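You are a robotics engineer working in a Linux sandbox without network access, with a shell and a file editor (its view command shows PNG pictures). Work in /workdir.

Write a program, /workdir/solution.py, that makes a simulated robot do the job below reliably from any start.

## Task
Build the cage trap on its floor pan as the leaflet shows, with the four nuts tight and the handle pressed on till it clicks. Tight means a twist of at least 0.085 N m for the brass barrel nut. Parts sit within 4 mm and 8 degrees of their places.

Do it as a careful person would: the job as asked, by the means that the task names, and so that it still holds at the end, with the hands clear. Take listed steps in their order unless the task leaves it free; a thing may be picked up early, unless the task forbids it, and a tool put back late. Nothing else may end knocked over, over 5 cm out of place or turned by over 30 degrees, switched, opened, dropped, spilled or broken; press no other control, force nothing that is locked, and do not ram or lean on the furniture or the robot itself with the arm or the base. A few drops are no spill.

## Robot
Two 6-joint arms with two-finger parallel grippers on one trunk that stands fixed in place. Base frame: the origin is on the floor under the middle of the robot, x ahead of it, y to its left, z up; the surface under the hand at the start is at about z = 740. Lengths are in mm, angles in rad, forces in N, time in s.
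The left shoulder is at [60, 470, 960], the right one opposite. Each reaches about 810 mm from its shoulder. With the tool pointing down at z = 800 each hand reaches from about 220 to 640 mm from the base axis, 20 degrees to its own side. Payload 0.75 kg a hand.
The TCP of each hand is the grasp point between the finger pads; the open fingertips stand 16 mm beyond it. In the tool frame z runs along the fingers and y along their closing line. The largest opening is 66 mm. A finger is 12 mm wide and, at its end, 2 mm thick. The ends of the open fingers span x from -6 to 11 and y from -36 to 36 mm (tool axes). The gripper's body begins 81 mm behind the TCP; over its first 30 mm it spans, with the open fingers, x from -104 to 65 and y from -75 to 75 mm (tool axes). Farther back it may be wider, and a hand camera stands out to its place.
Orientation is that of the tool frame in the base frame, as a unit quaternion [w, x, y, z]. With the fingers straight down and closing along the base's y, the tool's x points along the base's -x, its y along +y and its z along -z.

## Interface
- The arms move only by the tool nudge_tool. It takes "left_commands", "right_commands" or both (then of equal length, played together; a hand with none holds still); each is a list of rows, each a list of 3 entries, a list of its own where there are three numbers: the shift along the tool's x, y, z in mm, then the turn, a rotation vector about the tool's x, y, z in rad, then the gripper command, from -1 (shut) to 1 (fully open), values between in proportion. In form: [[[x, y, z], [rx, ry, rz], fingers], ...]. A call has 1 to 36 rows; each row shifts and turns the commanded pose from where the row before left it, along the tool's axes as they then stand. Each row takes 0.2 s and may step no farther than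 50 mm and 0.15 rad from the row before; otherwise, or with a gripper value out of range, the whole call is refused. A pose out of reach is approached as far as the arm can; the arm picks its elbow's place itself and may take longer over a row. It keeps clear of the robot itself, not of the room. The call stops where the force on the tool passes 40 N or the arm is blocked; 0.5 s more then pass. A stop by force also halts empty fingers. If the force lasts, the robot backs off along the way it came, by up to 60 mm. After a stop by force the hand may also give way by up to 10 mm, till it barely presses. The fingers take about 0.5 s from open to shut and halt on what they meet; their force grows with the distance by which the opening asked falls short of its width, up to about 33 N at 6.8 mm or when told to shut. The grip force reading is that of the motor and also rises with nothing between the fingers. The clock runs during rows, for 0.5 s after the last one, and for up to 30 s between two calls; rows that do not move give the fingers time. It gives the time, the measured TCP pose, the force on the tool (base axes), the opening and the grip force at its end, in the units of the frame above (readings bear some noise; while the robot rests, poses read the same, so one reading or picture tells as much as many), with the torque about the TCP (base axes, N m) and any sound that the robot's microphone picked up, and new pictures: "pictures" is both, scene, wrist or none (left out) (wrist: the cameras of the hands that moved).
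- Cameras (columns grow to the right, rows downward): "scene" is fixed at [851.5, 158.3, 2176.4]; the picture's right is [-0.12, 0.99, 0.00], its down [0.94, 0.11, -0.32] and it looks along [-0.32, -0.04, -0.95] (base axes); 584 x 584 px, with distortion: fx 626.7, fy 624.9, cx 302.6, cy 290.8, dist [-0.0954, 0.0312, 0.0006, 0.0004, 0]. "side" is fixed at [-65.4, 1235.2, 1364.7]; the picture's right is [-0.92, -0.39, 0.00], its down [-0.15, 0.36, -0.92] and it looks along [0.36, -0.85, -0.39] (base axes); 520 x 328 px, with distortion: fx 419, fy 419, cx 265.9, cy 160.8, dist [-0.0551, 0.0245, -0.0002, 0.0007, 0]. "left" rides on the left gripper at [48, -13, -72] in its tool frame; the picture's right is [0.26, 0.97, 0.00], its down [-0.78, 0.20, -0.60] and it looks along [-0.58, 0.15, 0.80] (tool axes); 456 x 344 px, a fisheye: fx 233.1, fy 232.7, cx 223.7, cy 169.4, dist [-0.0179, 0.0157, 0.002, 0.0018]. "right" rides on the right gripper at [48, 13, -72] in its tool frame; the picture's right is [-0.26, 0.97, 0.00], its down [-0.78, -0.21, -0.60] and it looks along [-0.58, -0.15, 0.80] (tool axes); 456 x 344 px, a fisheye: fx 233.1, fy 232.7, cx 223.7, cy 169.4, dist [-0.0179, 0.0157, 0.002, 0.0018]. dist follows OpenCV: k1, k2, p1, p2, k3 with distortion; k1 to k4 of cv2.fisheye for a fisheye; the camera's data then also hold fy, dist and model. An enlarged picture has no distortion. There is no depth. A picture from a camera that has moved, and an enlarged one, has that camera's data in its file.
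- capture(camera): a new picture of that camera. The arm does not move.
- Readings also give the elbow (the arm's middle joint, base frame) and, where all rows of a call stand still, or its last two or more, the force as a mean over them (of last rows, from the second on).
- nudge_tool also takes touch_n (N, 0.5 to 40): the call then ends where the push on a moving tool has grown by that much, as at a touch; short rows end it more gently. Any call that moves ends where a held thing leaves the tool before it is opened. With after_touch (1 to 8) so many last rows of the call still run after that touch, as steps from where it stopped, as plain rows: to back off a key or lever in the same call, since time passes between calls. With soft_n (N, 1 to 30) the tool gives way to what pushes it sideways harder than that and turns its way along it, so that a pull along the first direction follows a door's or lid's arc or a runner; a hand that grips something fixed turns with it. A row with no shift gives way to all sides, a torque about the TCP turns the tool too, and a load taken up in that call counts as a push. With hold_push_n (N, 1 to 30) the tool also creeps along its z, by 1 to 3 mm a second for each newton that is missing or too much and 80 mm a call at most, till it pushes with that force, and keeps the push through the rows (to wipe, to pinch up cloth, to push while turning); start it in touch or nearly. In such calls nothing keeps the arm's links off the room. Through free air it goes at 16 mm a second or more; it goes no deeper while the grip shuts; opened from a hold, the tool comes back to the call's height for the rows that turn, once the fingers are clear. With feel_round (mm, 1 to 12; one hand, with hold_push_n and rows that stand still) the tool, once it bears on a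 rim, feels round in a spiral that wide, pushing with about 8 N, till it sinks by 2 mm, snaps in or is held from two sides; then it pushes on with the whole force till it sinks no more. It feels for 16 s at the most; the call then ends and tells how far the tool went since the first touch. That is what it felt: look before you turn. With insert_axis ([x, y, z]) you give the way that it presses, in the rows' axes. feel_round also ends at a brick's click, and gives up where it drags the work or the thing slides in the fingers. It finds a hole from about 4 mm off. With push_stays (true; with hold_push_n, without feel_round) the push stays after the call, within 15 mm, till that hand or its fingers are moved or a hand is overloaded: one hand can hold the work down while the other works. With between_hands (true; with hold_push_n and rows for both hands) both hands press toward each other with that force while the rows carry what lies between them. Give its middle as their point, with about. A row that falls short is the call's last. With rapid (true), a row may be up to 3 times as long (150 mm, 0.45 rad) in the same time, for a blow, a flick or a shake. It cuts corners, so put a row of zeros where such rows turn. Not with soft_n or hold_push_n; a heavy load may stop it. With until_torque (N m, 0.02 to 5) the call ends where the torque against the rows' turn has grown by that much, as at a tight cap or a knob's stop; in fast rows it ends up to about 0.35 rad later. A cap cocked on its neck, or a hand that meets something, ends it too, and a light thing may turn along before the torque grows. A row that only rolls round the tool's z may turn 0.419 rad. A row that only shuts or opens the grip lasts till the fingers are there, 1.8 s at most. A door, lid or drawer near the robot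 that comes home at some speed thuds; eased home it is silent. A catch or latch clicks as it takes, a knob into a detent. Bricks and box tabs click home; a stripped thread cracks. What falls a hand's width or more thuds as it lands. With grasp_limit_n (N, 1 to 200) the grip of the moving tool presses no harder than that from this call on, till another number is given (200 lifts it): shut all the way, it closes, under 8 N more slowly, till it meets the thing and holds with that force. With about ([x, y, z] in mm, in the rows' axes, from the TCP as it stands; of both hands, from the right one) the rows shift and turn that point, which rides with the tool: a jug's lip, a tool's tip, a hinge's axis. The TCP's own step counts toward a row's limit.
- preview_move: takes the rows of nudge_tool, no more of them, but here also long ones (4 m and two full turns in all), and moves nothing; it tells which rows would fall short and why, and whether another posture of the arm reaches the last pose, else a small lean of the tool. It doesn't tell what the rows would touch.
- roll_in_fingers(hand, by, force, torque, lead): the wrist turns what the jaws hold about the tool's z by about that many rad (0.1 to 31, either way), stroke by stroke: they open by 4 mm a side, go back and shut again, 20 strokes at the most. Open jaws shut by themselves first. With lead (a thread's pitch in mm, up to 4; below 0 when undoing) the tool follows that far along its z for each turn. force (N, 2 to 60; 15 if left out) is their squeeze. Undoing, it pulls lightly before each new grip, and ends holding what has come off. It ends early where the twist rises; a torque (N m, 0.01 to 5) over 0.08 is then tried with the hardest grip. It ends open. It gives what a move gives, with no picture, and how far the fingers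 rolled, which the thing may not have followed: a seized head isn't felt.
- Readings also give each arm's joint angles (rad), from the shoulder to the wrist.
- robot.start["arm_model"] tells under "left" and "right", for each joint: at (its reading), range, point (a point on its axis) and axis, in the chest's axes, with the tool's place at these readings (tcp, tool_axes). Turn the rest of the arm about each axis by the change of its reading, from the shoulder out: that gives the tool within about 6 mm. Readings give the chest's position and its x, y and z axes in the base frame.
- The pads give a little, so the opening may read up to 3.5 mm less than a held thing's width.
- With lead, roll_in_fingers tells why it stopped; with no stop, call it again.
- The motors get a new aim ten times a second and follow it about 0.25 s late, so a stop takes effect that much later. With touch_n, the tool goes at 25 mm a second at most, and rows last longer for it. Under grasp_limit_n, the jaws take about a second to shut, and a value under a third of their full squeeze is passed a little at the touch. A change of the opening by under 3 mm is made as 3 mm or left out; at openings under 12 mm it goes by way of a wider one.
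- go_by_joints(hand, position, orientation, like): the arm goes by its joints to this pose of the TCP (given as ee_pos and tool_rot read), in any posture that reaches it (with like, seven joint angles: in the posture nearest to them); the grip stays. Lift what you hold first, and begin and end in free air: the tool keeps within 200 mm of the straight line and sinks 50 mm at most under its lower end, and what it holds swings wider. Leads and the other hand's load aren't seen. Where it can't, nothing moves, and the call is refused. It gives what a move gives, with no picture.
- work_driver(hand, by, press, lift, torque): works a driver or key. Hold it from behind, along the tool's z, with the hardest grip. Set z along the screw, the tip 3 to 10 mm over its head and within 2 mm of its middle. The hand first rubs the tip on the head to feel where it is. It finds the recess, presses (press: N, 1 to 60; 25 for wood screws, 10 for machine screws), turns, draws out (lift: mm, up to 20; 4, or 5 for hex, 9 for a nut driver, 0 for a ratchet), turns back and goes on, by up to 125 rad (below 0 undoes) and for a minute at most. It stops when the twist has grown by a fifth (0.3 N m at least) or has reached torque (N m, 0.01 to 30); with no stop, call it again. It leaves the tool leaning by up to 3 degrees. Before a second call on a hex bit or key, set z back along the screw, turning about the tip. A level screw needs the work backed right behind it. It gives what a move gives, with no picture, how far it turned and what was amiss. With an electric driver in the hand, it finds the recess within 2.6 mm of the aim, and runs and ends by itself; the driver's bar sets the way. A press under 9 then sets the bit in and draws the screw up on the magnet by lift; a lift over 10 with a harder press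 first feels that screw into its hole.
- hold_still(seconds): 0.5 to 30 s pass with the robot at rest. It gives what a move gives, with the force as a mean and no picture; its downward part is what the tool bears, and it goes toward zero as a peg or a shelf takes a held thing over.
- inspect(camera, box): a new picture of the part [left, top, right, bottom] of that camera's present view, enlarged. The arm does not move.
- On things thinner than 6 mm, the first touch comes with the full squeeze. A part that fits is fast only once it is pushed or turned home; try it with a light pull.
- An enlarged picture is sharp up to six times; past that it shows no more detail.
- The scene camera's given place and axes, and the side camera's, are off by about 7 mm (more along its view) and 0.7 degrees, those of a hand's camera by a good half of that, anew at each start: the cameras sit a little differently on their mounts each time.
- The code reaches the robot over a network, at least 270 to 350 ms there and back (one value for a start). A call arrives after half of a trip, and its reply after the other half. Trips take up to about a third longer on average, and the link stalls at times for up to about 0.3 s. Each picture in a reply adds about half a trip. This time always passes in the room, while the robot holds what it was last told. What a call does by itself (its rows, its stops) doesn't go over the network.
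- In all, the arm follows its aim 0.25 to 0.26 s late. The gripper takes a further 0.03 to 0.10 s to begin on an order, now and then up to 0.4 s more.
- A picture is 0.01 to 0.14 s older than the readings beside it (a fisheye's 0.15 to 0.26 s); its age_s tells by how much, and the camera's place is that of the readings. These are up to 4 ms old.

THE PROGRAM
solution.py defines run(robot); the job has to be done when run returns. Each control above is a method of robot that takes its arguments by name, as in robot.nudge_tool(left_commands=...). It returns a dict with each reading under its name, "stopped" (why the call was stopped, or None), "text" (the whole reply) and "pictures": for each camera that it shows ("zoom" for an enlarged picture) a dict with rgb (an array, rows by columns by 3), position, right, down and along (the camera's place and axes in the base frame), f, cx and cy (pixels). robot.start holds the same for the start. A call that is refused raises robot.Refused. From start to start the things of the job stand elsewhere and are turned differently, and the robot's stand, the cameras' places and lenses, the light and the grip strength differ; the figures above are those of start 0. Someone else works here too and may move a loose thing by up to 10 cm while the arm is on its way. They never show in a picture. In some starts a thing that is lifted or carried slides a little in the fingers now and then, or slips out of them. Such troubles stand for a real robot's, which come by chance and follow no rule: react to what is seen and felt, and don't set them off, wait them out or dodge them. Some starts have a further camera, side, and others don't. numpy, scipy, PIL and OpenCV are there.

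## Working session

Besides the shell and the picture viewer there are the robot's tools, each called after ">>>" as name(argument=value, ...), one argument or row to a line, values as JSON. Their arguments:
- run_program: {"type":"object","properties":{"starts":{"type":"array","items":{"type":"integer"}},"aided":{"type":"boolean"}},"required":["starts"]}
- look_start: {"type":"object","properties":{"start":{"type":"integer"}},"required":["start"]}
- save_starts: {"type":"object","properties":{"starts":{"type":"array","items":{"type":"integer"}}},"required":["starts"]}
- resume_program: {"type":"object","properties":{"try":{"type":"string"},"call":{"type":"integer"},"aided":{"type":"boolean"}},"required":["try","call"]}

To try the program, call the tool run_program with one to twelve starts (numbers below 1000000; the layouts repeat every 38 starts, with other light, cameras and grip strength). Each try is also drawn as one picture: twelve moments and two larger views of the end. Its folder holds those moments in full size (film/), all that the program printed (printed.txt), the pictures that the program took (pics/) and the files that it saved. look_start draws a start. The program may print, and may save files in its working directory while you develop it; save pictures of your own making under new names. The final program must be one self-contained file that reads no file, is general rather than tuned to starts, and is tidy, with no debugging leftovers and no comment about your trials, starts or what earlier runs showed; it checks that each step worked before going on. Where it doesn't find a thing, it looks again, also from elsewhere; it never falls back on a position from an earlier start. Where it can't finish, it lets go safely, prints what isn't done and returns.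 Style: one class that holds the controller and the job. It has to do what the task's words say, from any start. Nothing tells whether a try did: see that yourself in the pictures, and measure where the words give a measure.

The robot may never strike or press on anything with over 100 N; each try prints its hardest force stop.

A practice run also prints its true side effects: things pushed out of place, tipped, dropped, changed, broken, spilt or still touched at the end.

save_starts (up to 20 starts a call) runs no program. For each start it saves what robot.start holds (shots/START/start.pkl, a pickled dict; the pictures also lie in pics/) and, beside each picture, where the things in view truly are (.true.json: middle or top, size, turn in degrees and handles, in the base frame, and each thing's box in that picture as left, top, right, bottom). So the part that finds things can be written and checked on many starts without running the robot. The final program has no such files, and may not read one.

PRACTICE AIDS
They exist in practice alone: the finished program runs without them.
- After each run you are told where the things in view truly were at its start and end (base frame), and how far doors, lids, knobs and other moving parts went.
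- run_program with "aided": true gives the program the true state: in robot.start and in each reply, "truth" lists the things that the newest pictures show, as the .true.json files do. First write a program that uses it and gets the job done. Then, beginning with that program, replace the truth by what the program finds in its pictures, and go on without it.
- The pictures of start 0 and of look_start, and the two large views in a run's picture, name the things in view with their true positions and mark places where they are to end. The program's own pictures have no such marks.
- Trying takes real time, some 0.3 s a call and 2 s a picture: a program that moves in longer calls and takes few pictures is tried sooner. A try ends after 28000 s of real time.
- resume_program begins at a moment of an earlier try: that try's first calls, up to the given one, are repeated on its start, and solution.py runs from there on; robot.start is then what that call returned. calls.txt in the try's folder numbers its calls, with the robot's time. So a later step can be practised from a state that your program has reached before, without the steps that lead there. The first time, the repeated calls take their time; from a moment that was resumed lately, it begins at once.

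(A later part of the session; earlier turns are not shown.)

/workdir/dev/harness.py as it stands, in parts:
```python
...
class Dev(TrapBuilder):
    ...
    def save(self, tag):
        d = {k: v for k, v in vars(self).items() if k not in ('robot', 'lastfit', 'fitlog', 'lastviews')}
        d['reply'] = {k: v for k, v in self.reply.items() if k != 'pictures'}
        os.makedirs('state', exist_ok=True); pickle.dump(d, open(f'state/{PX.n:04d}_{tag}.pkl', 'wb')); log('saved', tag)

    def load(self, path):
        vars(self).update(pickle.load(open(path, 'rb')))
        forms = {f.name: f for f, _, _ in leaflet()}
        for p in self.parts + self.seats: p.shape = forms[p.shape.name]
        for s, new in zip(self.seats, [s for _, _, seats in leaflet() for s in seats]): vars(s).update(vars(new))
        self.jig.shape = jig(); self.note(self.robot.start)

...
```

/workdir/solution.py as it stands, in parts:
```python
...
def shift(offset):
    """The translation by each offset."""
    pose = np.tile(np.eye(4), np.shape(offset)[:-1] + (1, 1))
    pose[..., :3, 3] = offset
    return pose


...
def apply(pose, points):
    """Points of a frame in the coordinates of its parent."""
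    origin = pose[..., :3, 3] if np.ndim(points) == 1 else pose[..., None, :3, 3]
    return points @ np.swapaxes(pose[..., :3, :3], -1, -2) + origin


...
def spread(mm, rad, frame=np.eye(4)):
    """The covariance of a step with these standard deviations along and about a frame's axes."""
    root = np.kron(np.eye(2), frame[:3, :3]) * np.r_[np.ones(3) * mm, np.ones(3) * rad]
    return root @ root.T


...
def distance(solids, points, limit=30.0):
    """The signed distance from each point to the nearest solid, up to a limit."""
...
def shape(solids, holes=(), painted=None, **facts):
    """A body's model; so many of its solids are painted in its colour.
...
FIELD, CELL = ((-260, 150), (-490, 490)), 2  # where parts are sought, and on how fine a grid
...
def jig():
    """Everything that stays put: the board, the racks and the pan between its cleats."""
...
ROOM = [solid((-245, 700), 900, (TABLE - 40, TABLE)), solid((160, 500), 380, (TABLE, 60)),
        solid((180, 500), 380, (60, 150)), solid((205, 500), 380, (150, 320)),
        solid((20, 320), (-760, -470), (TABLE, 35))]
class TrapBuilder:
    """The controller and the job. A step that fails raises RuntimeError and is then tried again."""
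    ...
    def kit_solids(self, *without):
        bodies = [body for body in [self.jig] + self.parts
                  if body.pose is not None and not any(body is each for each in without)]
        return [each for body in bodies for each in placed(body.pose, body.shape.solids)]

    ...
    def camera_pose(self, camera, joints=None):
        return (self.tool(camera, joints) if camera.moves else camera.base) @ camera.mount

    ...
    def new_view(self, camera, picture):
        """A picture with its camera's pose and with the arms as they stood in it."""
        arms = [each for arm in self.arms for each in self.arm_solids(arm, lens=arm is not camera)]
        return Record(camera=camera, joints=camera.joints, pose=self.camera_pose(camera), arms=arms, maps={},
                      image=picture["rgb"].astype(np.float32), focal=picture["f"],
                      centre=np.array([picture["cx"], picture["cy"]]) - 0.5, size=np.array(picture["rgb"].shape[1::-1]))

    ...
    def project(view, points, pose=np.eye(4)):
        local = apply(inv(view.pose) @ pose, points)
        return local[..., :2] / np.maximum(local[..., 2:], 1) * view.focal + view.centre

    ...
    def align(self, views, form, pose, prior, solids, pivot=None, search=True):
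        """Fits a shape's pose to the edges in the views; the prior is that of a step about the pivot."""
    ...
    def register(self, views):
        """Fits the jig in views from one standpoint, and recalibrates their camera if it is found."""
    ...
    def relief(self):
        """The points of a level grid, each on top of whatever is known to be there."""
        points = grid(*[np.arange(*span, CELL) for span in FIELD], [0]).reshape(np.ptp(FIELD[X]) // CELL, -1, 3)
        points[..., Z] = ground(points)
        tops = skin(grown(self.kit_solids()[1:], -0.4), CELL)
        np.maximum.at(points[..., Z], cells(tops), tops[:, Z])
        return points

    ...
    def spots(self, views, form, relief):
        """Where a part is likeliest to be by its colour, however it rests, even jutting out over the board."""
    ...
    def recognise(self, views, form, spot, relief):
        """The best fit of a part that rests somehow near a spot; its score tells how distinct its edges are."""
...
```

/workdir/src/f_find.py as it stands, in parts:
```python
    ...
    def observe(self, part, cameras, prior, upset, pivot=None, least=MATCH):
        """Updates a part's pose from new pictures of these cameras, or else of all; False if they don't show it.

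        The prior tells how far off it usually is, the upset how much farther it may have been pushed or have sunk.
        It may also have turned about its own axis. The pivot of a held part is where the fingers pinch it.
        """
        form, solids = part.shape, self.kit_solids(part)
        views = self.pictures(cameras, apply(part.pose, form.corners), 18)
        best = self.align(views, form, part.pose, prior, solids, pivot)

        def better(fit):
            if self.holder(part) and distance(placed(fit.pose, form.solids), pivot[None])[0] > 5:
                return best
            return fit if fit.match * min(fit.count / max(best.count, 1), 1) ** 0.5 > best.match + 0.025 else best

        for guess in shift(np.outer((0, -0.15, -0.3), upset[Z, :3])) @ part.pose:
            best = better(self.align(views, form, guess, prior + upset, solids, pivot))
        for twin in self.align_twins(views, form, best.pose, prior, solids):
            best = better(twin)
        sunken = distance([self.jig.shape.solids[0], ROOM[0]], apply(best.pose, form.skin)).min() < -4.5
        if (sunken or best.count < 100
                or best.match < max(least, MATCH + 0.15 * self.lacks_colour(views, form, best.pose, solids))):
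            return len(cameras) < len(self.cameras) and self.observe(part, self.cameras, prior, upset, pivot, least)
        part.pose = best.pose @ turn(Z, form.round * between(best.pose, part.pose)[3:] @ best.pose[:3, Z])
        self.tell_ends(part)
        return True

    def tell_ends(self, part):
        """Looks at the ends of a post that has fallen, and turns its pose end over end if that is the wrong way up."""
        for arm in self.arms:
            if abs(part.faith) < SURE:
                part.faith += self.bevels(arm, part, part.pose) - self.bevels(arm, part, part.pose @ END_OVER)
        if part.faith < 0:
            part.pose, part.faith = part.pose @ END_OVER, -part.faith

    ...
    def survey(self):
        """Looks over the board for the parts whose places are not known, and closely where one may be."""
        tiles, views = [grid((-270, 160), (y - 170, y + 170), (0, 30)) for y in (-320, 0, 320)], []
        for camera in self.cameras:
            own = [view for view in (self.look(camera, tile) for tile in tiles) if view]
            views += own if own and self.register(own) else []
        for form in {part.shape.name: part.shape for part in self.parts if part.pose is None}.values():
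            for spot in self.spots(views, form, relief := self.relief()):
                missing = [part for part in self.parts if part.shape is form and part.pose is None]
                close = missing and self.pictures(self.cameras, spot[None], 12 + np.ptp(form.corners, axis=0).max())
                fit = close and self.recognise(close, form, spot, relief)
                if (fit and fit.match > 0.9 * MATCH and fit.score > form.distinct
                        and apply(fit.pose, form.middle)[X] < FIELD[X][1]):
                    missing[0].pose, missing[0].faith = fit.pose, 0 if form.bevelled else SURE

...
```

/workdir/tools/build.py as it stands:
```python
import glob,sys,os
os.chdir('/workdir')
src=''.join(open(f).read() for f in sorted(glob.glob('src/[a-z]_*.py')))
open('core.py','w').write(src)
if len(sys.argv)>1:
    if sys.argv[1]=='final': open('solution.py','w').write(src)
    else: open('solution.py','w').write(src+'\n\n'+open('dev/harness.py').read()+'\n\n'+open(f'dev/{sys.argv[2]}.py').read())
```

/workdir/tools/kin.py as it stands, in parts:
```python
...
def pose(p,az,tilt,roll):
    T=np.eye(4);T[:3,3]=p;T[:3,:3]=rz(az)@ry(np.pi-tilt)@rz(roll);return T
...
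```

```bash
cd /workdir; sed -n 14,135p src/h_job.py; sed -n '/def carry/,/^    def /p;/def is_cut_off/,/^    def /p' src/*.py; sed -n '/def clearing_move/,/^    def /p' src/h_job.py; grep -n "^ROOM\|^FIELD\|^TABLE\|^BOARD" src/a_head.py src/b*.py; sed -n '/def resting_prior/,/^    def /p' src/*.py
```

```text
        expected = part.pose @ coming.pose
        postures = self.solve(arm, self.stations(expected, 0, coming.steep))
        self.make_way(arm, postures)
        self.travel(arm, postures[0], hold.width + play)
        if giver:
            self.gauge(giver)
        else:
            self.locate(part, arm)
            part.haunts, part.misses = [Record(pose=part.pose, entry=part.entry, drop=0, seat=None)], part.misses + 1
        goal = part.pose @ coming.pose
        if not (is_near(expected, goal, 3, 0.05) or is_near(expected, goal, 10, 0.15)
                and self.fits(arm, part.shape, part, varied(coming, room=coming.room - 2), play, solids)):
            raise RuntimeError(f"the {part.shape.name} has shifted")
        self.glide(arm, backed(goal, BACK / 2, coming.steep))
        self.glide(arm, goal, 10)
        self.settle(arm, goal, 1.6)
        arm.skew = between(shift(PINCH), inv(hold.pose) @ coming.pose @ shift(PINCH))
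        self.shut(arm, hold.width, part.shape.squeeze, part.shape.slotted * norm(arm.skew[3:]))
        # The pads centre and square the part; it keeps only its offset in their plane.
        offset = between(shift(PINCH), inv(self.tool(arm)) @ goal @ shift(PINCH)) * IN_PADS
        arm.held, arm.grip, arm.width = part, motion(offset, PINCH) @ inv(hold.pose), hold.width
        part.pose, part.misses = self.tool(arm) @ arm.grip, 0

    def locate(self, part, arm):
        """Measures where a resting part is, and forgets its place if it is gone."""
        prior, upset, pivot = self.resting_prior(part.pose, 0.3), SHOVE, apply(part.pose, part.shape.paint.mean(0))
        if part.shape.slotted and part.entry:
            prior = upset = spread([1, 2, 0.3], [0.05, 0.005, 0.015], part.pose)
        if not any(self.observe(part, cameras, prior, upset, pivot) for cameras in ([arm, self.scene], [arm])):
            part.pose, part.entry = None, 0
            raise RuntimeError(f"the {part.shape.name} is not where it was")

    def gauge(self, arm):
        """Measures how the held part sits in the fingers, and tells whether it has stayed put there."""
        part, tool, before = arm.held, self.tool(arm), arm.grip
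        skew = np.kron(np.eye(2), tool[:3, :3]) @ arm.skew
        if not self.observe(part, self.arms, spread([1.5, 0.5, 1.5], [0.008, 0.04, 0.012], tool),
                            spread([7, 0, 7], [0, 0.2, 0], tool) + 0.4 * np.outer(skew, skew), apply(tool, PINCH)):
            raise RuntimeError(f"the {part.shape.name} is not to be seen in the {arm.name} hand")
        arm.grip = inv(self.tool(arm)) @ part.pose
        return is_near(inv(before), inv(arm.grip), 3.5, 0.08)

    def feel_round(self, arm, goal, radius):
        """Circles and twists the held part a little round a pose, so that it finds its way in."""
        phase = np.linspace(0, 1, 14)[1:]
        angle = self.random.uniform(0, 2 * np.pi) + 13 * phase
        twist = np.sin(0.6 * angle) / max(abs(arm.held.shape.corners[:, :2]).max(), 30)
        steps = radius * np.sqrt(abs(np.sin(np.pi * phase)))[:, None] * np.c_[
            np.cos(angle), np.sin(angle), np.zeros((len(phase), 3)), twist]
        self.follow(arm, self.solve(arm, motion(steps, goal[:3, 3]) @ goal @ inv(arm.grip)), touching=True)

    @staticmethod
    def zigzag(form, ledge, side=1, scale=1.0):
        """The poses that take a panel's lower corners past a ledge and into their grooves, one after the other."""
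        across, first, second = np.transpose([(-2.5, 4, 14), (-2.5, -0.5, 9.5), (-2.5, -5, 5), (0, -5.5, 4.5),
                                              (2, -6, 4), (2, -6.5, 0), (2, -7, -3.5), (1, -8, -7), (0, -9, -9)])
        return (ledge @ shift(np.c_[side * across, 0 * across, scale * (first + second) / 2])
                @ turn(Y, side * scale * (second - first) / np.ptp(form.corners[:, X])))

    def offer(self, arm, place):
        """Brings the held part to its entry, and a panel on into its grooves."""
        form, entry = arm.held.shape, rise(place.entry) @ place.pose
        tools = (self.zigzag(form, entry) if form.slotted else [rise(3) @ entry]) @ inv(arm.grip)
        self.glide(arm, tools[0], 8)
        if place.entry:
            self.settle(arm, tools[0], np.array([1, 1, 2.5]) + 0.5 * form.slotted, apply(arm.grip, form.corners[::2]))
        if form.slotted:
            self.follow(arm, self.solve(arm, tools[1:]), touching=True)

    def lower(self, arm, place):
        """Lowers the held part into its place, feeling round where it sticks."""
        part, form, grip, stalls, inside = arm.held, arm.held.shape, arm.grip, 0, place.entry < 13

        def heights():
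            return (apply(part.pose, form.corners) - apply(place.pose, form.corners))[:, Z]

        def is_inside():
            self.gauge(arm)
            play = 3.5 if heights().mean() < place.entry - 6 else 11
            if np.ptp(heights()) > 8 + 100 * form.lean or not is_near(
                    rise(heights().mean()) @ place.pose, part.pose, play, 0.1 + form.lean):
                raise RuntimeError(f"the {form.name} has missed its way in")
            if norm((arm.grip - grip)[:3, Z]) > 0.25:
                raise RuntimeError(f"the {form.name} has turned in the fingers")
            return heights().max() < place.entry - 3

        while heights().mean() > 2.2 and (stalls < 2 or heights().min() > 0.5):
            inside = inside or (heights().mean() < place.entry - 6 and is_inside())
            stride = 15 if inside and place.entry > 20 else 6
            aim = max(heights().mean() - stride, 0 if place.drop else -2.8)
            self.glide(arm, rise(aim) @ place.pose @ inv(arm.grip), 8, touching=True)
            if heights().mean() > max(aim + (5 if stride > 6 and aim > 0 else 2.8), 2.2):
                stalls += 1
                if stalls > 7:
                    raise RuntimeError(f"the {form.name} sticks {heights().mean():.0f} mm above its place")
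                inside = is_inside() or inside
                if form.slotted:
                    ledge = rise(heights().max()) @ place.pose @ shift([0, (0, 0, 2, -2)[stalls // 2], 0])
                    poses = self.zigzag(form, ledge, (-1) ** stalls, 0.7)
                    self.follow(arm, self.solve(arm, np.r_[poses[:1], poses] @ inv(arm.grip)), touching=True)
                else:
                    self.feel_round(arm, rise(max(heights().mean() - 3, aim)) @ place.pose, 1.2 + 0.4 * stalls)
        if place.entry and norm(between(place.pose, part.pose)[:2]) > 5.5:
            raise RuntimeError(f"the {form.name} has come down beside its place")

    def put(self, arm, place):
        """Puts the held part into a place, lets go and checks that it is there; if it has slid, it needs a new plan."""
        part, entered = arm.held, self.is_entered(arm.held, place)
        postures = self.solve(arm, self.stations(place.pose @ inv(arm.grip), self.lift(place)))
        self.make_way(arm, postures)
        if not entered:
            self.travel(arm, postures[-1])
        self.watch(self.other(arm), apply(part.pose, part.shape.paint), self.tool(arm)[:3, Y], keep_off=postures[:3:2])
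        part.haunts[1:] = [place]
        if not self.gauge(arm):
            return
        try:
            if entered:
                self.glide(arm, rise(part.pose[Z, 3] - place.pose[Z, 3]) @ place.pose @ inv(arm.grip), touching=True)
            else:
                self.offer(arm, place)
            self.clicked = False
    def carry(self, move):
        """Makes a planned move: takes the part up if need be, then puts it down or hands it over."""
        part, arm = move.part, move.arm
        if not arm.held:
            bottom = apply(part.pose, part.shape.skin)[:, Z].min()
            lift = 5 if self.is_entered(part, move.place) else self.lift(part)
            self.take(arm, part, move.hold)
            lift += max(bottom - apply(part.pose, part.shape.skin)[:, Z].min(), 0)  # it squares up as it comes free
            self.glide(arm, rise(lift) @ self.tool(arm), touching=True)
            part.entry = 0
        if move.place.aloft:
            posture = self.solve(arm, move.place.pose @ inv(arm.grip))
            self.make_way(arm, posture)
            self.travel(arm, posture)
            self.take(self.other(arm), part, move.next_hold)
            self.loosen(arm, arm.width + 14)
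            self.back_off(arm)
        else:
            self.put(arm, move.place)

    # ------------------------------------------------------------ nuts

    def best_stroke(self, foot):
    def is_cut_off(self, part):
        """Whether the trap, once built, would keep the hands from a loose part."""
        if part.home or distance([TRAP], part.pose[None, :3, 3], 150.0)[0] > 140:
            return False
        seat, scenery = next(seat for seat in self.seats[::-1] if seat.shape is part.shape), self.scenery
        self.scenery = scenery + [TRAP]
        move = self.plan(part, self.goals(seat), makeshifts=[])
        self.scenery = scenery
        return not move or move.cost > 5

    def clearing_move(self, parts):
    def clearing_move(self, parts):
        """A move that brings one of these parts toward a handy place, or None."""
        for part, self.daring in itertools.product(parts, DARING):
            if move := self.plan_aside(part):
                return move
        return None

    def next_move(self, seat):
src/b_kit.py:3:TABLE = -18.0
src/b_kit.py:4:BOARD = ((-199.7, 119.7), (-439.7, 439.7))
src/b_kit.py:5:FIELD, CELL = ((-260, 150), (-490, 490)), 2  # where parts are sought, and on how fine a grid
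src/b_kit.py:7:BOARD_COLOUR = np.array([118.0, 94.0, 75.0])
src/b_kit.py:352:ROOM = [solid((-245, 700), 900, (TABLE - 40, TABLE)), solid((160, 500), 380, (TABLE, 60)),
    def resting_prior(pose, depth):
        """How far off a resting part may be: one that does not stand upright also by a depth, and in its tilt."""
        return spread([2, 2, 0.15], [0.003, 0.003, 0.06]) if is_upright(pose) else spread([2, 2, depth], 0.09)

    def survey(self):
```

```bash
cd /workdir; python3 - <<'E'
import glob,os
from PIL import Image, ImageDraw
def sheet(fs,out,sz=128,cols=12):
    im=Image.new('RGB',(cols*sz,((len(fs)+cols-1)//cols)*sz))
    for i,f in enumerate(fs):
        p=Image.open(f).convert('RGB'); k=sz/max(p.size); p=p.resize((int(p.width*k),int(p.height*k))); ImageDraw.Draw(p).text((1,1),os.path.basename(f)[:4],fill='yellow'); im.paste(p,(i%cols*sz,i//cols*sz))
    im.save(out)
key=lambda f:int(os.path.basename(f).split('_')[0])
a=sorted(glob.glob('runs/037_start190/pics/*.png'),key=key); b=sorted(glob.glob('runs/037_start197/pics/*.png'),key=key)
sheet([f for f in a if 215<key(f)<330][:32],'v/f190.png',160,8)
sheet([f for f in b if 660<key(f)<840][:84],'v/f197.png')
E
```

```text
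(no output)
```

View /workdir/v/f190.png

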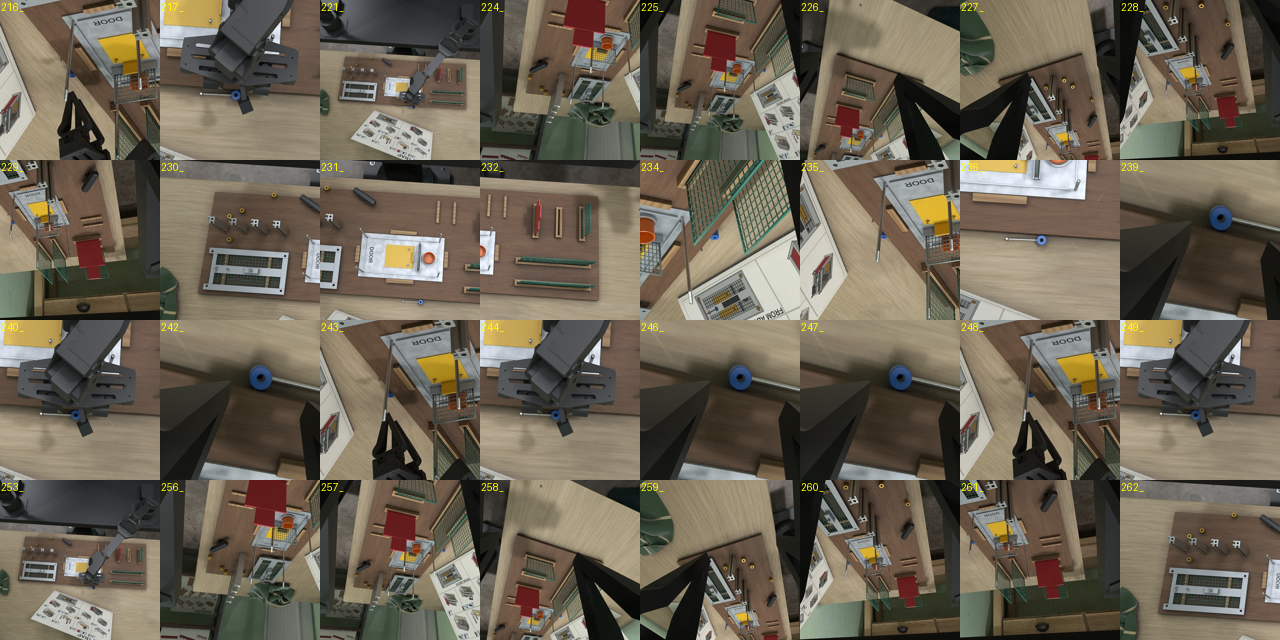

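View /workdir/v/f197.png

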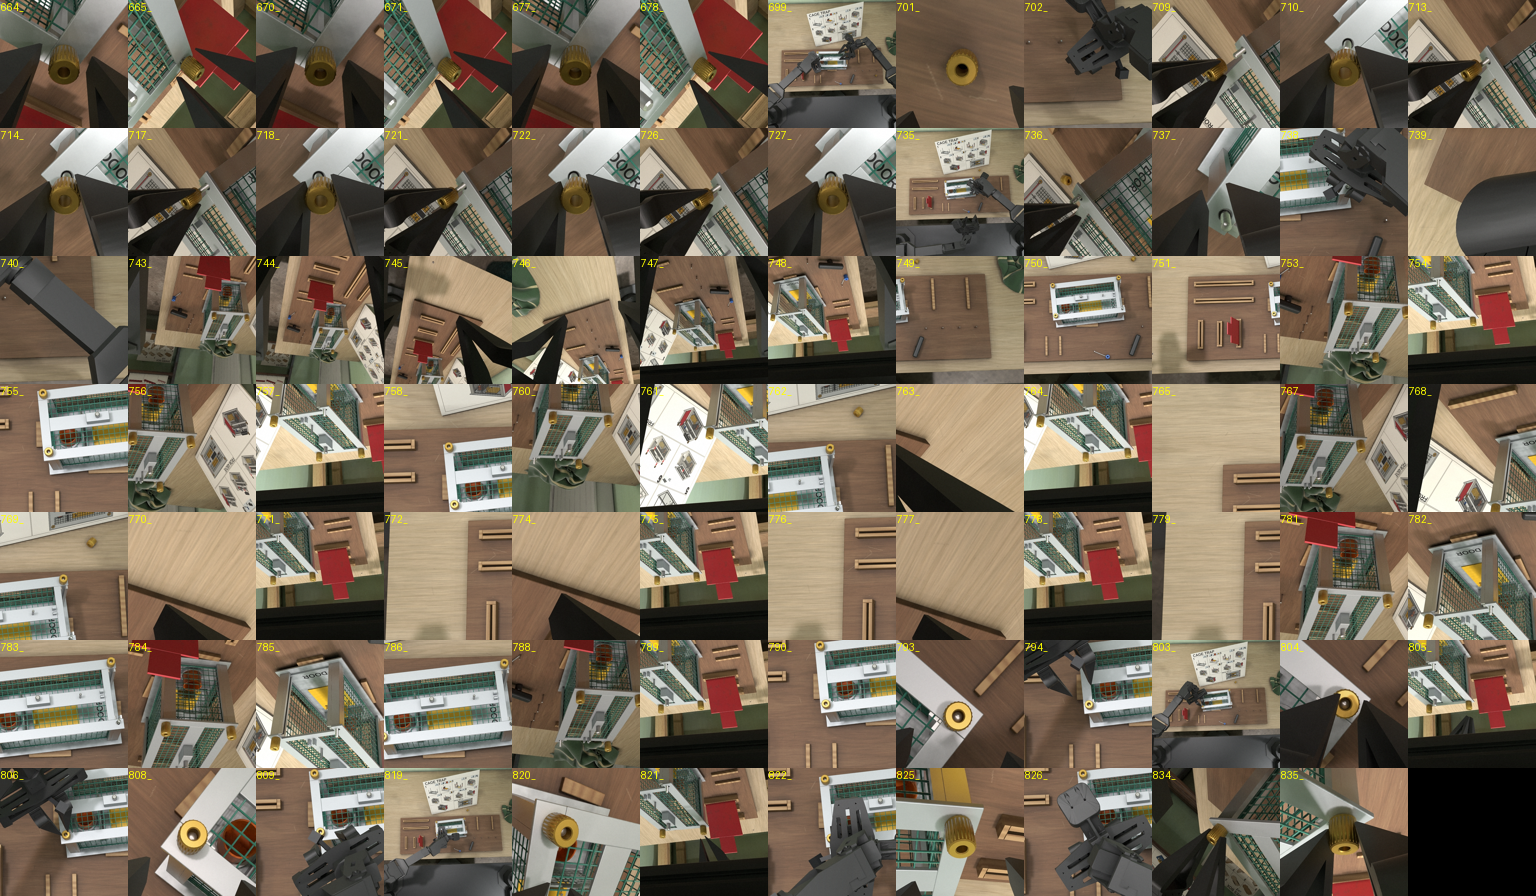

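```bash
cd /workdir; sed -n '/def recognise/,/^    def /p;/def kit_solids/,/^    def /p' src/*.py; grep -n "^def distance" -A14 src/*.py; grep -n "^def apply" -A5 src/*.py; grep -n "^THREAD\|THREAD," src/a_head.py src/b_kit.py; ls tools dev; ls runs/020_start0/*.pkl runs/035_start152/*.pkl 2>/dev/null | head
```

```text
    def kit_solids(self, *without):
        bodies = [body for body in [self.jig] + self.parts
                  if body.pose is not None and not any(body is each for each in without)]
        return [each for body in bodies for each in placed(body.pose, body.shape.solids)]

    def obstacles(self, arm, *without):
    def recognise(self, views, form, spot, relief):
        """The best fit of a part that rests somehow near a spot; its score tells how distinct its edges are."""
        reach, solids, guesses = 9 + 0.35 * np.ptp(form.paint, axis=0).max(), self.kit_solids(), []
        offsets = grid(*[np.linspace(-reach, reach, 27)] * 2, [0])
        for view in views:
            self.erase_known(view)
        for rest in form.rests:
            pose = shift(spot - apply(rest, form.paint.mean(0))) @ rest
            motions = self.landings(relief, apply(pose, form.skin), spot, offsets)
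            if not (form.mirrors and is_upright(pose)):
                motions = motions[np.argsort(-self.coloured_share(views, form, motions @ pose))[:120]]
            scores = self.rate([self.outline(view, form, pose, []) for view in views], motions, 2, 80)
            guesses.append((scores.max(), motions[scores.argmax()] @ pose))

        def merit(fit):
            fit.score = self.rate([self.outline(view, form, fit.pose, solids) for view in views], UPRIGHT, 1, 999)[0]
            share = form.mirrors and is_upright(fit.pose) or self.coloured_share(views, form, fit.pose)
            fit.score *= min(1, share / 0.5, fit.count / 40)
            toppled_outward = np.sign(spot[X]) * fit.pose[X, Z]
            return fit.score * fit.match * fit.count ** 0.6 * (1 + 0.12 * is_upright(fit.pose) + 0.05 * toppled_outward)

        best = max((self.align(views, form, pose, self.resting_prior(pose, 1.2), solids)
                    for _, pose in sorted(guesses, key=lambda guess: -guess[0])[:2 + len(guesses) // 25]), key=merit)
        if not is_upright(best.pose):
            flipped = best.pose @ motion(np.pi * np.eye(6)[3 + Y], form.solids[0].pose[:3, 3])
            best = max(best, self.align(views, form, flipped, self.resting_prior(flipped, 1), solids), key=merit)
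        twins = self.align_twins(views, form, best.pose, self.resting_prior(best.pose, 1), solids)
        return max([best, *twins], key=merit)

    @staticmethod
    def resting_prior(pose, depth):
src/a_head.py:128:def distance(solids, points, limit=30.0):
src/a_head.py-129-    """The signed distance from each point to the nearest solid, up to a limit."""
src/a_head.py-130-    result = np.full(len(points), float(limit))
src/a_head.py-131-    poses, halves, rounds = packed(solids)
src/a_head.py-132-    centres, reaches = poses[:, :3, 3], np.einsum("nij,nj->ni", abs(poses[:, :3, :3]), halves) + limit
src/a_head.py-133-    points = np.ascontiguousarray(points.T)
src/a_head.py-134-    for k in np.flatnonzero(((centres + reaches > points.min(1)) & (centres - reaches < points.max(1))).all(1)):
src/a_head.py-135-        near = np.flatnonzero((abs(points[1:] - centres[k, 1:, None]) < reaches[k, 1:, None]).all(0))
src/a_head.py-136-        local = abs(poses[k, :3, :3].T @ (points[:, near] - centres[k, :, None]))
src/a_head.py-137-        if rounds[k]:
src/a_head.py-138-            gaps = np.array([np.hypot(local[X], local[Y]), local[Z]]) - halves[k, 1:, None]
src/a_head.py-139-        else:
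src/a_head.py-140-            gaps = local - halves[k, :, None]
src/a_head.py-141-        result[near] = np.minimum(result[near], norm(np.maximum(gaps, 0), axis=0) + np.minimum(gaps.max(0), 0))
src/a_head.py-142-    return result
src/a_head.py:67:def apply(pose, points):
src/a_head.py-68-    """Points of a frame in the coordinates of its parent."""
src/a_head.py-69-    origin = pose[..., :3, 3] if np.ndim(points) == 1 else pose[..., None, :3, 3]
src/a_head.py-70-    return points @ np.swapaxes(pose[..., :3, :3], -1, -2) + origin
src/a_head.py-71-
src/a_head.py-72-
src/b_kit.py:212:        (nut(), [None] * 4, [site(x, y, NUT_SEAT + THREAD, ROD_TOP - NUT_SEAT - THREAD) for x, y in RODS]),
dev:
click.py
drop.py
drop2.py
drop3.py
e1.py
e2.py
e3.py
e4.py
e5.py
hard.py
harness.py
job.py
mos.py
screen.py

tools:
__pycache__
anyor.py
build.py
calan.py
calan2.py
calfit.py
camerr.py
drift.py
dsum.py
ed.py
emu.py
ends0.py
ends1.py
geo.py
hard.py
ins.sh
kin.py
lg.sh
meas.py
mk_gauge.py
mock.py
mont.py
mstat.py
mv.py
nuts.py
off.py
ortho.py
pic.py
rect.py
slides.py
stats.py
strip.py
t_a.py
t_bad.py
t_board.py
t_cup.py
t_drop.py
t_drop2.py
t_drop3.py
t_find.py
t_flat.py
t_gauge.py
t_obs.py
t_plan.py
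t_reach.py
t_reg.py
t_sh.py
t_stat.py
t_surv.py
top.py
vs.py
runs/020_start0/mov.pkl
runs/020_start0/obs.pkl
runs/035_start152/mov.pkl
runs/035_start152/obs.pkl
```

```bash
cd /workdir; python3 - <<'E'
p='src/f_find.py'; s=open(p).read()
def sub(a,b):
    global s
    assert s.count(a)==1,a; s=s.replace(a,b)
sub('''        sunken = distance([self.jig.shape.solids[0], ROOM[0]], apply(best.pose, form.skin)).min() < -4.5
        if (sunken or best.count < 100
''','''        if (self.is_sunken(form, best.pose) or best.count < 100
''')
sub('''    def tell_ends(self, part):
''','''    def is_sunken(self, form, pose):
        """Whether a part in this pose would reach into the board or the table."""
        return distance([self.jig.shape.solids[0], ROOM[0]], apply(pose, form.skin)).min() < -4.5

    def is_built_in(self, form, pose):
        """Whether what is seen in this pose is a part that already fills its seat."""
        return any(norm(apply(pose, form.middle) - apply(seat.pose, form.middle)) < 30
                   for seat in self.seats if seat.done and seat.shape is form)

    def tell_ends(self, part):
''')
sub('''            guesses.append((scores.max(), motions[scores.argmax()] @ pose))
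''','''            pose = motions[scores.argmax()] @ pose
            guesses.append((0 if self.is_sunken(form, pose) else scores.max(), pose))
''')
sub('''            fit.score *= min(1, share / 0.5, fit.count / 40)
''','''            fit.score *= 0 if self.is_sunken(form, fit.pose) else min(1, share / 0.5, fit.count / 40)
''')
sub('''                        and apply(fit.pose, form.middle)[X] < FIELD[X][1]):
''','''                        and apply(fit.pose, form.middle)[X] < FIELD[X][1] and not self.is_built_in(form, fit.pose)):
''')
open(p,'w').write(s)
E
python3 tools/build.py final; awk 'length>120' solution.py
cat tools/t_surv.py | head -40; cat tools/off.py | head -40; sed -n '/def prepare/,/^    def /p' src/*.py; sed -n '/def look(/,/^    def /p' src/*.py; sed -n '/def register/,/^    def /p' src/*.py; sed -n '/def landings/,/^    def /p' src/*.py; sed -n '/def find_board/,/^    def /p' src/*.py; cat runs/037_start190/pics/236_zoom.json | head -c 600; ls runs/037_start190 runs/037_start190/pics | head -24
```

```text
from emu import *
from mont import mont
class B(TrapBuilder):
    def register(self,views):
        ok=super().register(views)
        if not ok: print('  register failed',views[0].camera.name)
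        return ok
    def recognise(self,views,form,spot,*a):
        t=time.time(); fit=super().recognise(views,form,spot,*a)
        if form.name=='bait cup': print('  cup twins',[(round(f.match,2),f.count,self.rate([self.outline(v, form, f.pose, self.kit_solids()) for v in views], UPRIGHT, 1, 999).round(3)) for f in self.align_twins(views,form,fit.pose,spread(1,.02),self.kit_solids())])
        0; os.environ.get('V') and print('  ',form.name,spot,fit.pose[:3,3],round(fit.match,2),fit.count)
        view=max(views,key=lambda v:len(self.outline(v,form,fit.pose,self.kit_solids()).points))
        im=np.ascontiguousarray(np.clip(view.image,0,255).astype(np.uint8)[:,:,::-1]); c=self.project(view,apply(fit.pose,form.middle)); r=int(view.focal*(8+.6*np.ptp(form.corners,axis=0).max())/norm(spot-view.pose[:3,3])); k=150/(2*r)
        im=cv2.resize(cv2.getRectSubPix(im,(2*r,2*r),tuple(map(float,c))),(150,150),interpolation=cv2.INTER_AREA)
        for u,w in (self.outline(view,form,fit.pose,self.kit_solids()).pixels-c)*k+74.5: cv2.circle(im,(int(u*16),int(w*16)),4,(0,255,0) if fit.match>.9*MATCH and fit.score>form.distinct else (0,0,255),-1,cv2.LINE_AA,4)
        cv2.putText(im,f'{self.s} {form.name[-4:]} {fit.match:.2f} {fit.score:.2f} {np.degrees(np.arccos(fit.pose[2,2])):.0f}',(2,12),0,.42,(0,255,255)); cv2.putText(im,f'{time.time()-t:.1f}s {fit.count} {spot[0]:.0f},{spot[1]:.0f}',(2,146),0,.4,(0,255,255))
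        if os.environ.get('ALL') or (fit.score>.6*form.distinct and not (fit.score>.27 and is_upright(fit.pose) and form.colour is not GREY)): ims.append(im)
        return fit
ims=[]; res=pickle.load(open('/workdir/v/loose3.pkl','rb')) if os.path.exists('/workdir/v/loose3.pkl') else {}
for s in [int(a) for a in sys.argv[2:]]:
    b=emu(f'/workdir/runs/0*_start{s}/state/*screen.pkl',B); b.s=s; t=time.time()
    for p in b.parts:
        if p.shape.name in os.environ.get('LOSE','').split(',') and not any(q.pose is None and q.shape is p.shape for q in b.parts): b.parts.append(varied(p,pose=None))
    for n in filter(None,os.environ.get('FORGET','').split(',')): L=[p for p in b.parts if p.shape.name==n]; L[s%len(L)].pose=None
    b.survey()
    print(s,round(time.time()-t,1),'pics',b.robot.n,'missing',[p.shape.name for p in b.parts if p.pose is None],flush=True)
    res[s]=[(p.shape.name,p.pose) for p in b.parts if not p.home]
    print('   ',' '.join(f'{n[-4:]}{q[:3,3].round().astype(int).tolist()}{"" if is_upright(q) else "*"}' for n,q in res[s] if q is not None))
    pickle.dump(res[s],open(f'/workdir/v/loose_{s}.pkl','wb'))
mont(ims,f'/workdir/v/{sys.argv[1]}.png',10)
import sys,pickle,glob,json
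sys.path.insert(0,'/workdir')
import core
from core import *
np.set_printoptions(precision=2,suppress=True,linewidth=200)
OFF={0:(0,0),1:(50,50),2:(100,-150),3:(50,-150),4:(0,50),5:(100,-100),6:(50,0),7:(0,-50),8:(0,-50),9:(50,-100),10:(50,-100),11:(50,0),12:(150,0),13:(100,-50),14:(50,-50),15:(0,0),16:(50,-50),17:(50,-50),18:(100,0),19:(50,-150)}
SURV=[1,2,3,4,5,7,10,12,14,16,18,19]
def truth(s):
    o=np.array([470+OFF[s][0],60+OFF[s][1],758.])
    return [dict(t,kit=np.array(t['centre'])-o) for t in json.load(open(f'/workdir/shots/{s}/pics/000_scene.true.json'))['things']]
def load(path,cls=None):
    cls=cls or TrapBuilder
    b=cls.__new__(cls); vars(b).update(pickle.load(open(glob.glob(path)[0],'rb')))
    for v in getattr(b,'V',[]): v.image=v.image.astype(np.float32)
    if isinstance(b.cameras,dict): b.scene=b.cameras['scene']; b.cameras=b.arms+[b.scene]
    return b
    def prepare(self):
        """Finds the jig and calibrates the arms and cameras on it; once that is done, it keeps track of the jig."""
        if not self.scenery:
            self.find_jig()
        for arm in self.arms:
            if len(arm.sightings) < SIGHTINGS:
                self.calibrate(arm)
                self.park(arm)
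        if self.scene.sightings:
            self.track_jig([self.scene])
        else:
            self.survey()

    def is_cut_off(self, part):
    def look(self, camera, points, margin=12.0):
        """An enlarged picture of these points and a margin (mm) round them, or None if they are out of view."""
        if camera.moves and time.process_time() > self.read_at + 1:  # a resting arm creeps
            self.note(self.robot.hold_still(seconds=0.5))
        local = apply(inv(self.camera_pose(camera)), points)
        size = np.array(camera.lens["rgb"].shape[1::-1])
        pixels, border = self.raw_pixels(camera, local), margin * camera.lens["f"] / norm(local, axis=1).mean()
        low, high = np.clip([pixels.min(0) - border, pixels.max(0) + border], 0, size)
        if (high - low).min() < 1.2 * border:
            return None
        side = np.clip((high - low).max(), size.max() / 6, 250 if camera.moves else size.min())
        corner = np.clip((low + high - side) / 2, 0, size - side)
        picture = self.robot.inspect(camera=camera.name, box=[int(v) for v in (*corner, *(corner + side))])
        return self.new_view(camera, picture["pictures"]["zoom"])

    def pictures(self, cameras, points, margin=12.0):
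    def register(self, views):
        """Fits the jig in views from one standpoint, and recalibrates their camera if it is found."""
        camera, pose = views[0].camera, views[0].pose
        prior = 2 * self.camera_doubt(camera, views[0].joints)
        fit = self.align(views, self.jig.shape, np.eye(4), prior, self.kit_solids(self.jig), pose[:3, 3])
        for view in views:
            view.maps.clear()
        if fit.match < MATCH or fit.count < 150:
            return False
        weight = np.linalg.solve(np.eye(6) + fit.information @ JITTER, fit.information)
        measured = np.linalg.solve(fit.information + inv(spread(50, 0.3)), inv(fit.covariance) @ fit.step)
        camera.sightings.append((views[0].joints, inv(motion(measured, pose[:3, 3])) @ pose, weight))
        self.recalibrate(camera)
        for view in views:
            view.pose = self.camera_pose(camera, view.joints)
        return True

    def recalibrate(self, camera):
    def landings(relief, points, pivot, offsets):
        """The motions that shift a body by each offset and let it sink onto the relief, level or tipped."""
        points = points[np.argsort(points[:, Z])[:len(points) // 2:1 + len(points) // 100]]
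        under, slopes = points + offsets[:, None], grid(*[np.array([0, 1, -1, 2, -2, 3, -3]) / 10] * 2)
        floors = np.maximum(relief[..., Z][cells(under)] - points[:, Z], ground(under) - points[0, Z])
        lifts = (np.float32(floors[:, None]) - np.float32(slopes @ (points - pivot)[:, :2].T)).max(2)
        heights = lifts + 3 * norm(slopes, axis=1)
        k, tip = np.nonzero((heights == heights.min(1, keepdims=True)) | ~slopes.any(1))
        return motion(np.c_[offsets[k, :2], lifts[k, tip], slopes[tip, Y], -slopes[tip, X], 0 * k], pivot)

    def erase_known(self, view):
{"position": [629.2, 139.7, 1878.0], "right": [-0.0552, 0.9985, 0.0], "down": [0.9739, 0.0539, -0.2205], "along": [-0.2202, -0.0122, -0.9754], "f": 2734.1, "cx": 334.4, "cy": -262.7, "age_s": 0.074}runs/037_start190:
calls.txt
film
film.png
pics
printed.txt
solution.py

runs/037_start190/pics:
000_left.json
000_left.png
000_right.json
000_right.png
000_scene.json
000_scene.png
000_side.json
000_side.png
004_zoom.json
004_zoom.png
007_zoom.json
007_zoom.png
009_zoom.json
009_zoom.png
013_zoom.json
```

>>> save_starts(
  starts=[190],
)

```text
shots/190: start.pkl, pics/000_scene.true.json, pics/000_right.true.json, pics/000_left.true.json, pics/000_side.true.json
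```

```bash
cd /workdir; sed -n '/def new_view/,/^    def /p;/def camera_pose/,/^    def /p;/def __init__/,/^    def /p' src/c_*.py src/d_*.py src/e_*.py; cat tools/emu.py | head -30
```

```text
    def __init__(self, robot):
        self.robot = robot
        self.random = np.random.default_rng(0)
        self.jig = Record(shape=jig(), pose=np.eye(4))
        self.parts, self.seats = [], []
        for form, homes, seats in leaflet():
            self.parts += [varied(home or site(0, 0, 0), shape=form, pose=home and home.pose, home=home, haunts=[],
                                  misses=0, faith=SURE) for home in homes]
            self.seats += [varied(seat, shape=form, part=None, done=False, moves=0, failures=0, just_failed=False)
                           for seat in seats]
        self.scenery, self.clicked, self.searches = [], False, 0
        self.board_start = np.eye(4)
        self.whim = 0.0  # how much chance has a say in the choice of a grasp
        self.daring = DARING[0]
        self.finger, self.limbs = finger_skin(), [(link, skin([limb], 30)) for link, limb in LIMBS[1:]]
        *self.arms, self.scene = self.cameras = [self.new_camera(name) for name in ("left", "right", "scene")]
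        self.note(robot.start)

    def new_camera(self, name):
    def camera_pose(self, camera, joints=None):
        return (self.tool(camera, joints) if camera.moves else camera.base) @ camera.mount

    @staticmethod
    def raw_pixels(camera, local):
    def new_view(self, camera, picture):
        """A picture with its camera's pose and with the arms as they stood in it."""
        arms = [each for arm in self.arms for each in self.arm_solids(arm, lens=arm is not camera)]
        return Record(camera=camera, joints=camera.joints, pose=self.camera_pose(camera), arms=arms, maps={},
                      image=picture["rgb"].astype(np.float32), focal=picture["f"],
                      centre=np.array([picture["cx"], picture["cy"]]) - 0.5, size=np.array(picture["rgb"].shape[1::-1]))

    @staticmethod
    def project(view, points, pose=np.eye(4)):
from off import *
import time,os
OFF.update({20:(50,-50),21:(50,-50),25:(50,-50),31:(50,-50),32:(50,-50),22:(0,0),23:(50,0),24:(50,-150),28:(50,-150),26:(100,0),27:(100,-50),29:(0,-50),30:(0,-50),33:(50,-100)})
class Emu:
    class Refused(Exception): pass
    def __init__(s,b):
        s.b=b; s.n=0; s.T={m['camera']:[dict(t,im=cv2.imdecode(t['jpg'],1)) for t in m['tiles']] for m in b.M}
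    def hold_still(s,**k): return s.b.reply
    def inspect(s,camera,box):
        s.n+=1; c=next(c for c in s.b.cameras if c.name==camera); L=c.lens; N=L['rgb'].shape[1]
        p=(grid(np.linspace(box[0],box[2],9),np.linspace(box[1],box[3],9))-[L['cx'],L['cy']])/L['f']
        rd=norm(p,axis=1,keepdims=True); r=rd.copy(); k1,k2=L['dist'][:2]
        for _ in range(20): r=rd/(1+k1*r**2+k2*r**4)
        q=unit(p)*(np.tan(np.minimum(r,1.3)) if c.moves else r)
        f=N/np.ptp(q,axis=0).max(); cx,cy=N/2-f*(q.max(0)+q.min(0))/2
        u,v=np.meshgrid((np.arange(N)+.5-cx)/f,(np.arange(N)+.5-cy)/f); out=np.zeros((N,N,3),np.uint8); best=np.zeros((N,N))
        for t in s.T[camera]:
            x,y=np.float32(u*t['f']+t['cx']-.5),np.float32(v*t['f']+t['cy']-.5); H=t['im'].shape[0]
            d=np.minimum(np.minimum(x,H-1-x),np.minimum(y,H-1-y)); m=d>best
            if not m.any(): continue
            k=t['f']/f; im=cv2.GaussianBlur(t['im'],(0,0),.45*np.sqrt(k*k-1)) if k>1.15 else t['im']
            out[m]=cv2.remap(im,x,y,cv2.INTER_CUBIC)[m]; best[m]=d[m]
        return dict(pictures=dict(zoom=dict(rgb=out,f=f,cx=cx,cy=cy)))
def emu(path,cls):
    b=load(path,cls); b.robot=Emu(b); b.note=lambda r:None
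    forms={f.name:f for f,_,_ in FORMS}
    for p in b.parts+b.seats: p.shape=forms[p.shape.name]
    b.jig.shape=JIG
    for k,a in enumerate(b.arms): a.joints=b.M[k]['joints'][k]
    for k,v in dict(ghosts=[]).items(): vars(b).setdefault(k,v)
```

```bash
cd /workdir; cat > tools/t190.py <<'E'
import sys,json,pickle,importlib.util
sp=importlib.util.spec_from_file_location('m',sys.argv[1]); m=importlib.util.module_from_spec(sp); sp.loader.exec_module(m); globals().update({k:v for k,v in vars(m).items() if k[0]!='_'})
np.set_printoptions(precision=2,suppress=True)
from PIL import Image
b=TrapBuilder(Record(start=pickle.load(open('shots/190/start.pkl','rb'))))
b.scenery=list(ROOM)
b.scene.base=shift([-470,-60,-758])@b.scene.base
def view(n):
    j=json.load(open(f'runs/037_start190/pics/{n}_zoom.json')); j['rgb']=np.array(Image.open(f'runs/037_start190/pics/{n}_zoom.png').convert('RGB'))
    v=b.new_view(b.scene,j); v.arms=[]; return v
print(b.camera_pose(b.scene)[:3,3])
for s in b.seats[:3]:
    p=next(p for p in b.parts if p.shape is s.shape); p.pose=s.pose
vs=[view(231)]; base=b.scene.base; best=[]
for dx in (-14,0,14):
  for dy in (-14,0,14):
    f=b.align(vs,b.jig.shape,shift([dx,dy,0]),spread([10,10,4],[.005,.005,.015]),b.kit_solids(b.jig)); best.append((f.match,f.pose))
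q,P=max(best,key=lambda t:t[0]); print('jig',q,P[:3,3]); b.scene.base=inv(P)@base
print(b.register([view(n) for n in (230,231,232)]))
form=next(p.shape for p in b.parts if p.shape.name=='lever')
vs=[view(n) for n in (230,231,232)]; relief=b.relief()
for spot in list(b.spots(vs,form,relief))[:1]:
    for d in ([0,0,0],[2,0,0],[-2,1,0]):
        f=b.recognise([view(236)],form,spot+d,relief)
        print('spot',spot,'middle',apply(f.pose,form.middle)+[470,60,758],'axes',f.pose[:3,0],f.pose[:3,2],'match',round(f.match,2),round(f.score,2),'depth',distance([b.jig.shape.solids[0],ROOM[0]],apply(f.pose,form.skin)).min().round(1))
E
(OMP_NUM_THREADS=1 timeout 25 python3 tools/t190.py bak/solution_036.py > v/old.txt 2>&1 &) ; OMP_NUM_THREADS=1 timeout 25 python3 tools/t190.py solution.py 2>&1 | tail; echo OLD; sleep 1; tail v/old.txt
```

```text
[ 159.2   79.7 1120. ]
jig 0.76330793932848 [6.25 0.03 5.14]
True
spot [148.    66.   -12.46] middle [622.83 103.87 755.18] axes [-0.98 -0.04  0.21] [-0.21  0.07 -0.97] match 0.59 0.44 depth 5.8
spot [148.    66.   -12.46] middle [622.73 103.73 755.  ] axes [ 0.99  0.04 -0.16] [ 0.16 -0.09  0.98] match 0.57 0.41 depth 6.4
spot [148.    66.   -12.46] middle [622.98 103.91 755.62] axes [-0.98 -0.05  0.21] [-0.22  0.06 -0.97] match 0.59 0.46 depth 6.5
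OLD
[ 159.2   79.7 1120. ]
jig 0.76330793932848 [6.25 0.03 5.14]
True
spot [148.    66.   -12.46] middle [622.83 103.87 755.18] axes [-0.98 -0.04  0.21] [-0.21  0.07 -0.97] match 0.59 0.44 depth 5.8
spot [148.    66.   -12.46] middle [622.73 103.73 755.  ] axes [ 0.99  0.04 -0.16] [ 0.16 -0.09  0.98] match 0.57 0.41 depth 6.4
spot [148.    66.   -12.46] middle [622.98 103.91 755.62] axes [-0.98 -0.05  0.21] [-0.22  0.06 -0.97] match 0.59 0.46 depth 6.5
```

```bash
cd /workdir; python3 - <<'E'
s=open('tools/t190.py').read()
s=s.replace("print(b.register([view(n) for n in (230,231,232)]))","print(b.camera_pose(b.scene)[:3,3]); v=view(236); print('truth px',b.project(v,np.array([[129.,42,-10]])),v.size, 'blue px', np.argwhere(v.image[...,2]>v.image[...,0]+50).mean(0)[::-1])")
s=s.replace("[:1]:","[:2]:").replace("[0,0,0],[2,0,0],[-2,1,0]","[0,0,0],[-3,0,0]")
open('tools/t190.py','w').write(s)
E
(OMP_NUM_THREADS=1 timeout 25 python3 tools/t190.py bak/solution_036.py > v/old.txt 2>&1 &) ; OMP_NUM_THREADS=1 timeout 25 python3 tools/t190.py solution.py 2>&1 | tail; echo OLD; sleep 0.5; tail -4 v/old.txt
```

```text
[ 159.2   79.7 1120. ]
jig 0.76330793932848 [6.25 0.03 5.14]
[ 149.43   80.15 1115.3 ]
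truth px [[240.11 289.83]] [584 584] blue px [297.5  291.92]
spot [128.    66.   -12.46] middle [599.46 102.27 747.84] axes [1.   0.04 0.  ] [-0. -0.  1.] match 0.61 0.48 depth -0.0
spot [128.    66.   -12.46] middle [600.35 100.86 760.2 ] axes [0.99 0.07 0.12] [-0.14  0.3   0.94] match 0.69 0.4 depth 2.5
OLD
[ 149.43   80.15 1115.3 ]
truth px [[240.11 289.83]] [584 584] blue px [297.5  291.92]
spot [128.    66.   -12.46] middle [576.03 131.25 747.85] axes [-0.26 -0.97  0.  ] [0. 0. 1.] match 0.75 0.67 depth -7.7
spot [128.    66.   -12.46] middle [600.35 100.86 760.2 ] axes [0.99 0.07 0.12] [-0.14  0.3   0.94] match 0.69 0.4 depth 2.5
```

```bash
cd /workdir; cmp solution.py core.py; cp solution.py bak/solution_038.py; python3 - <<'E'
import glob
from PIL import Image, ImageDraw
im=Image.new('RGB',(1560,780))
for i,s in enumerate([191,192,193,194,195,196,198,199]):
    p=Image.open(sorted(glob.glob(f'runs/037_start{s}/film/*.png'))[-1]).convert('RGB'); w,h=p.size
    p=p.crop((w//2-170,h//2-170,w//2+170,h//2+170)).resize((390,390),Image.LANCZOS); ImageDraw.Draw(p).text((3,3),str(s),fill='yellow'); im.paste(p,(i%4*390,i//4*390))
im.save('v/ends037.png')
E
```

```text
(no output)
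```

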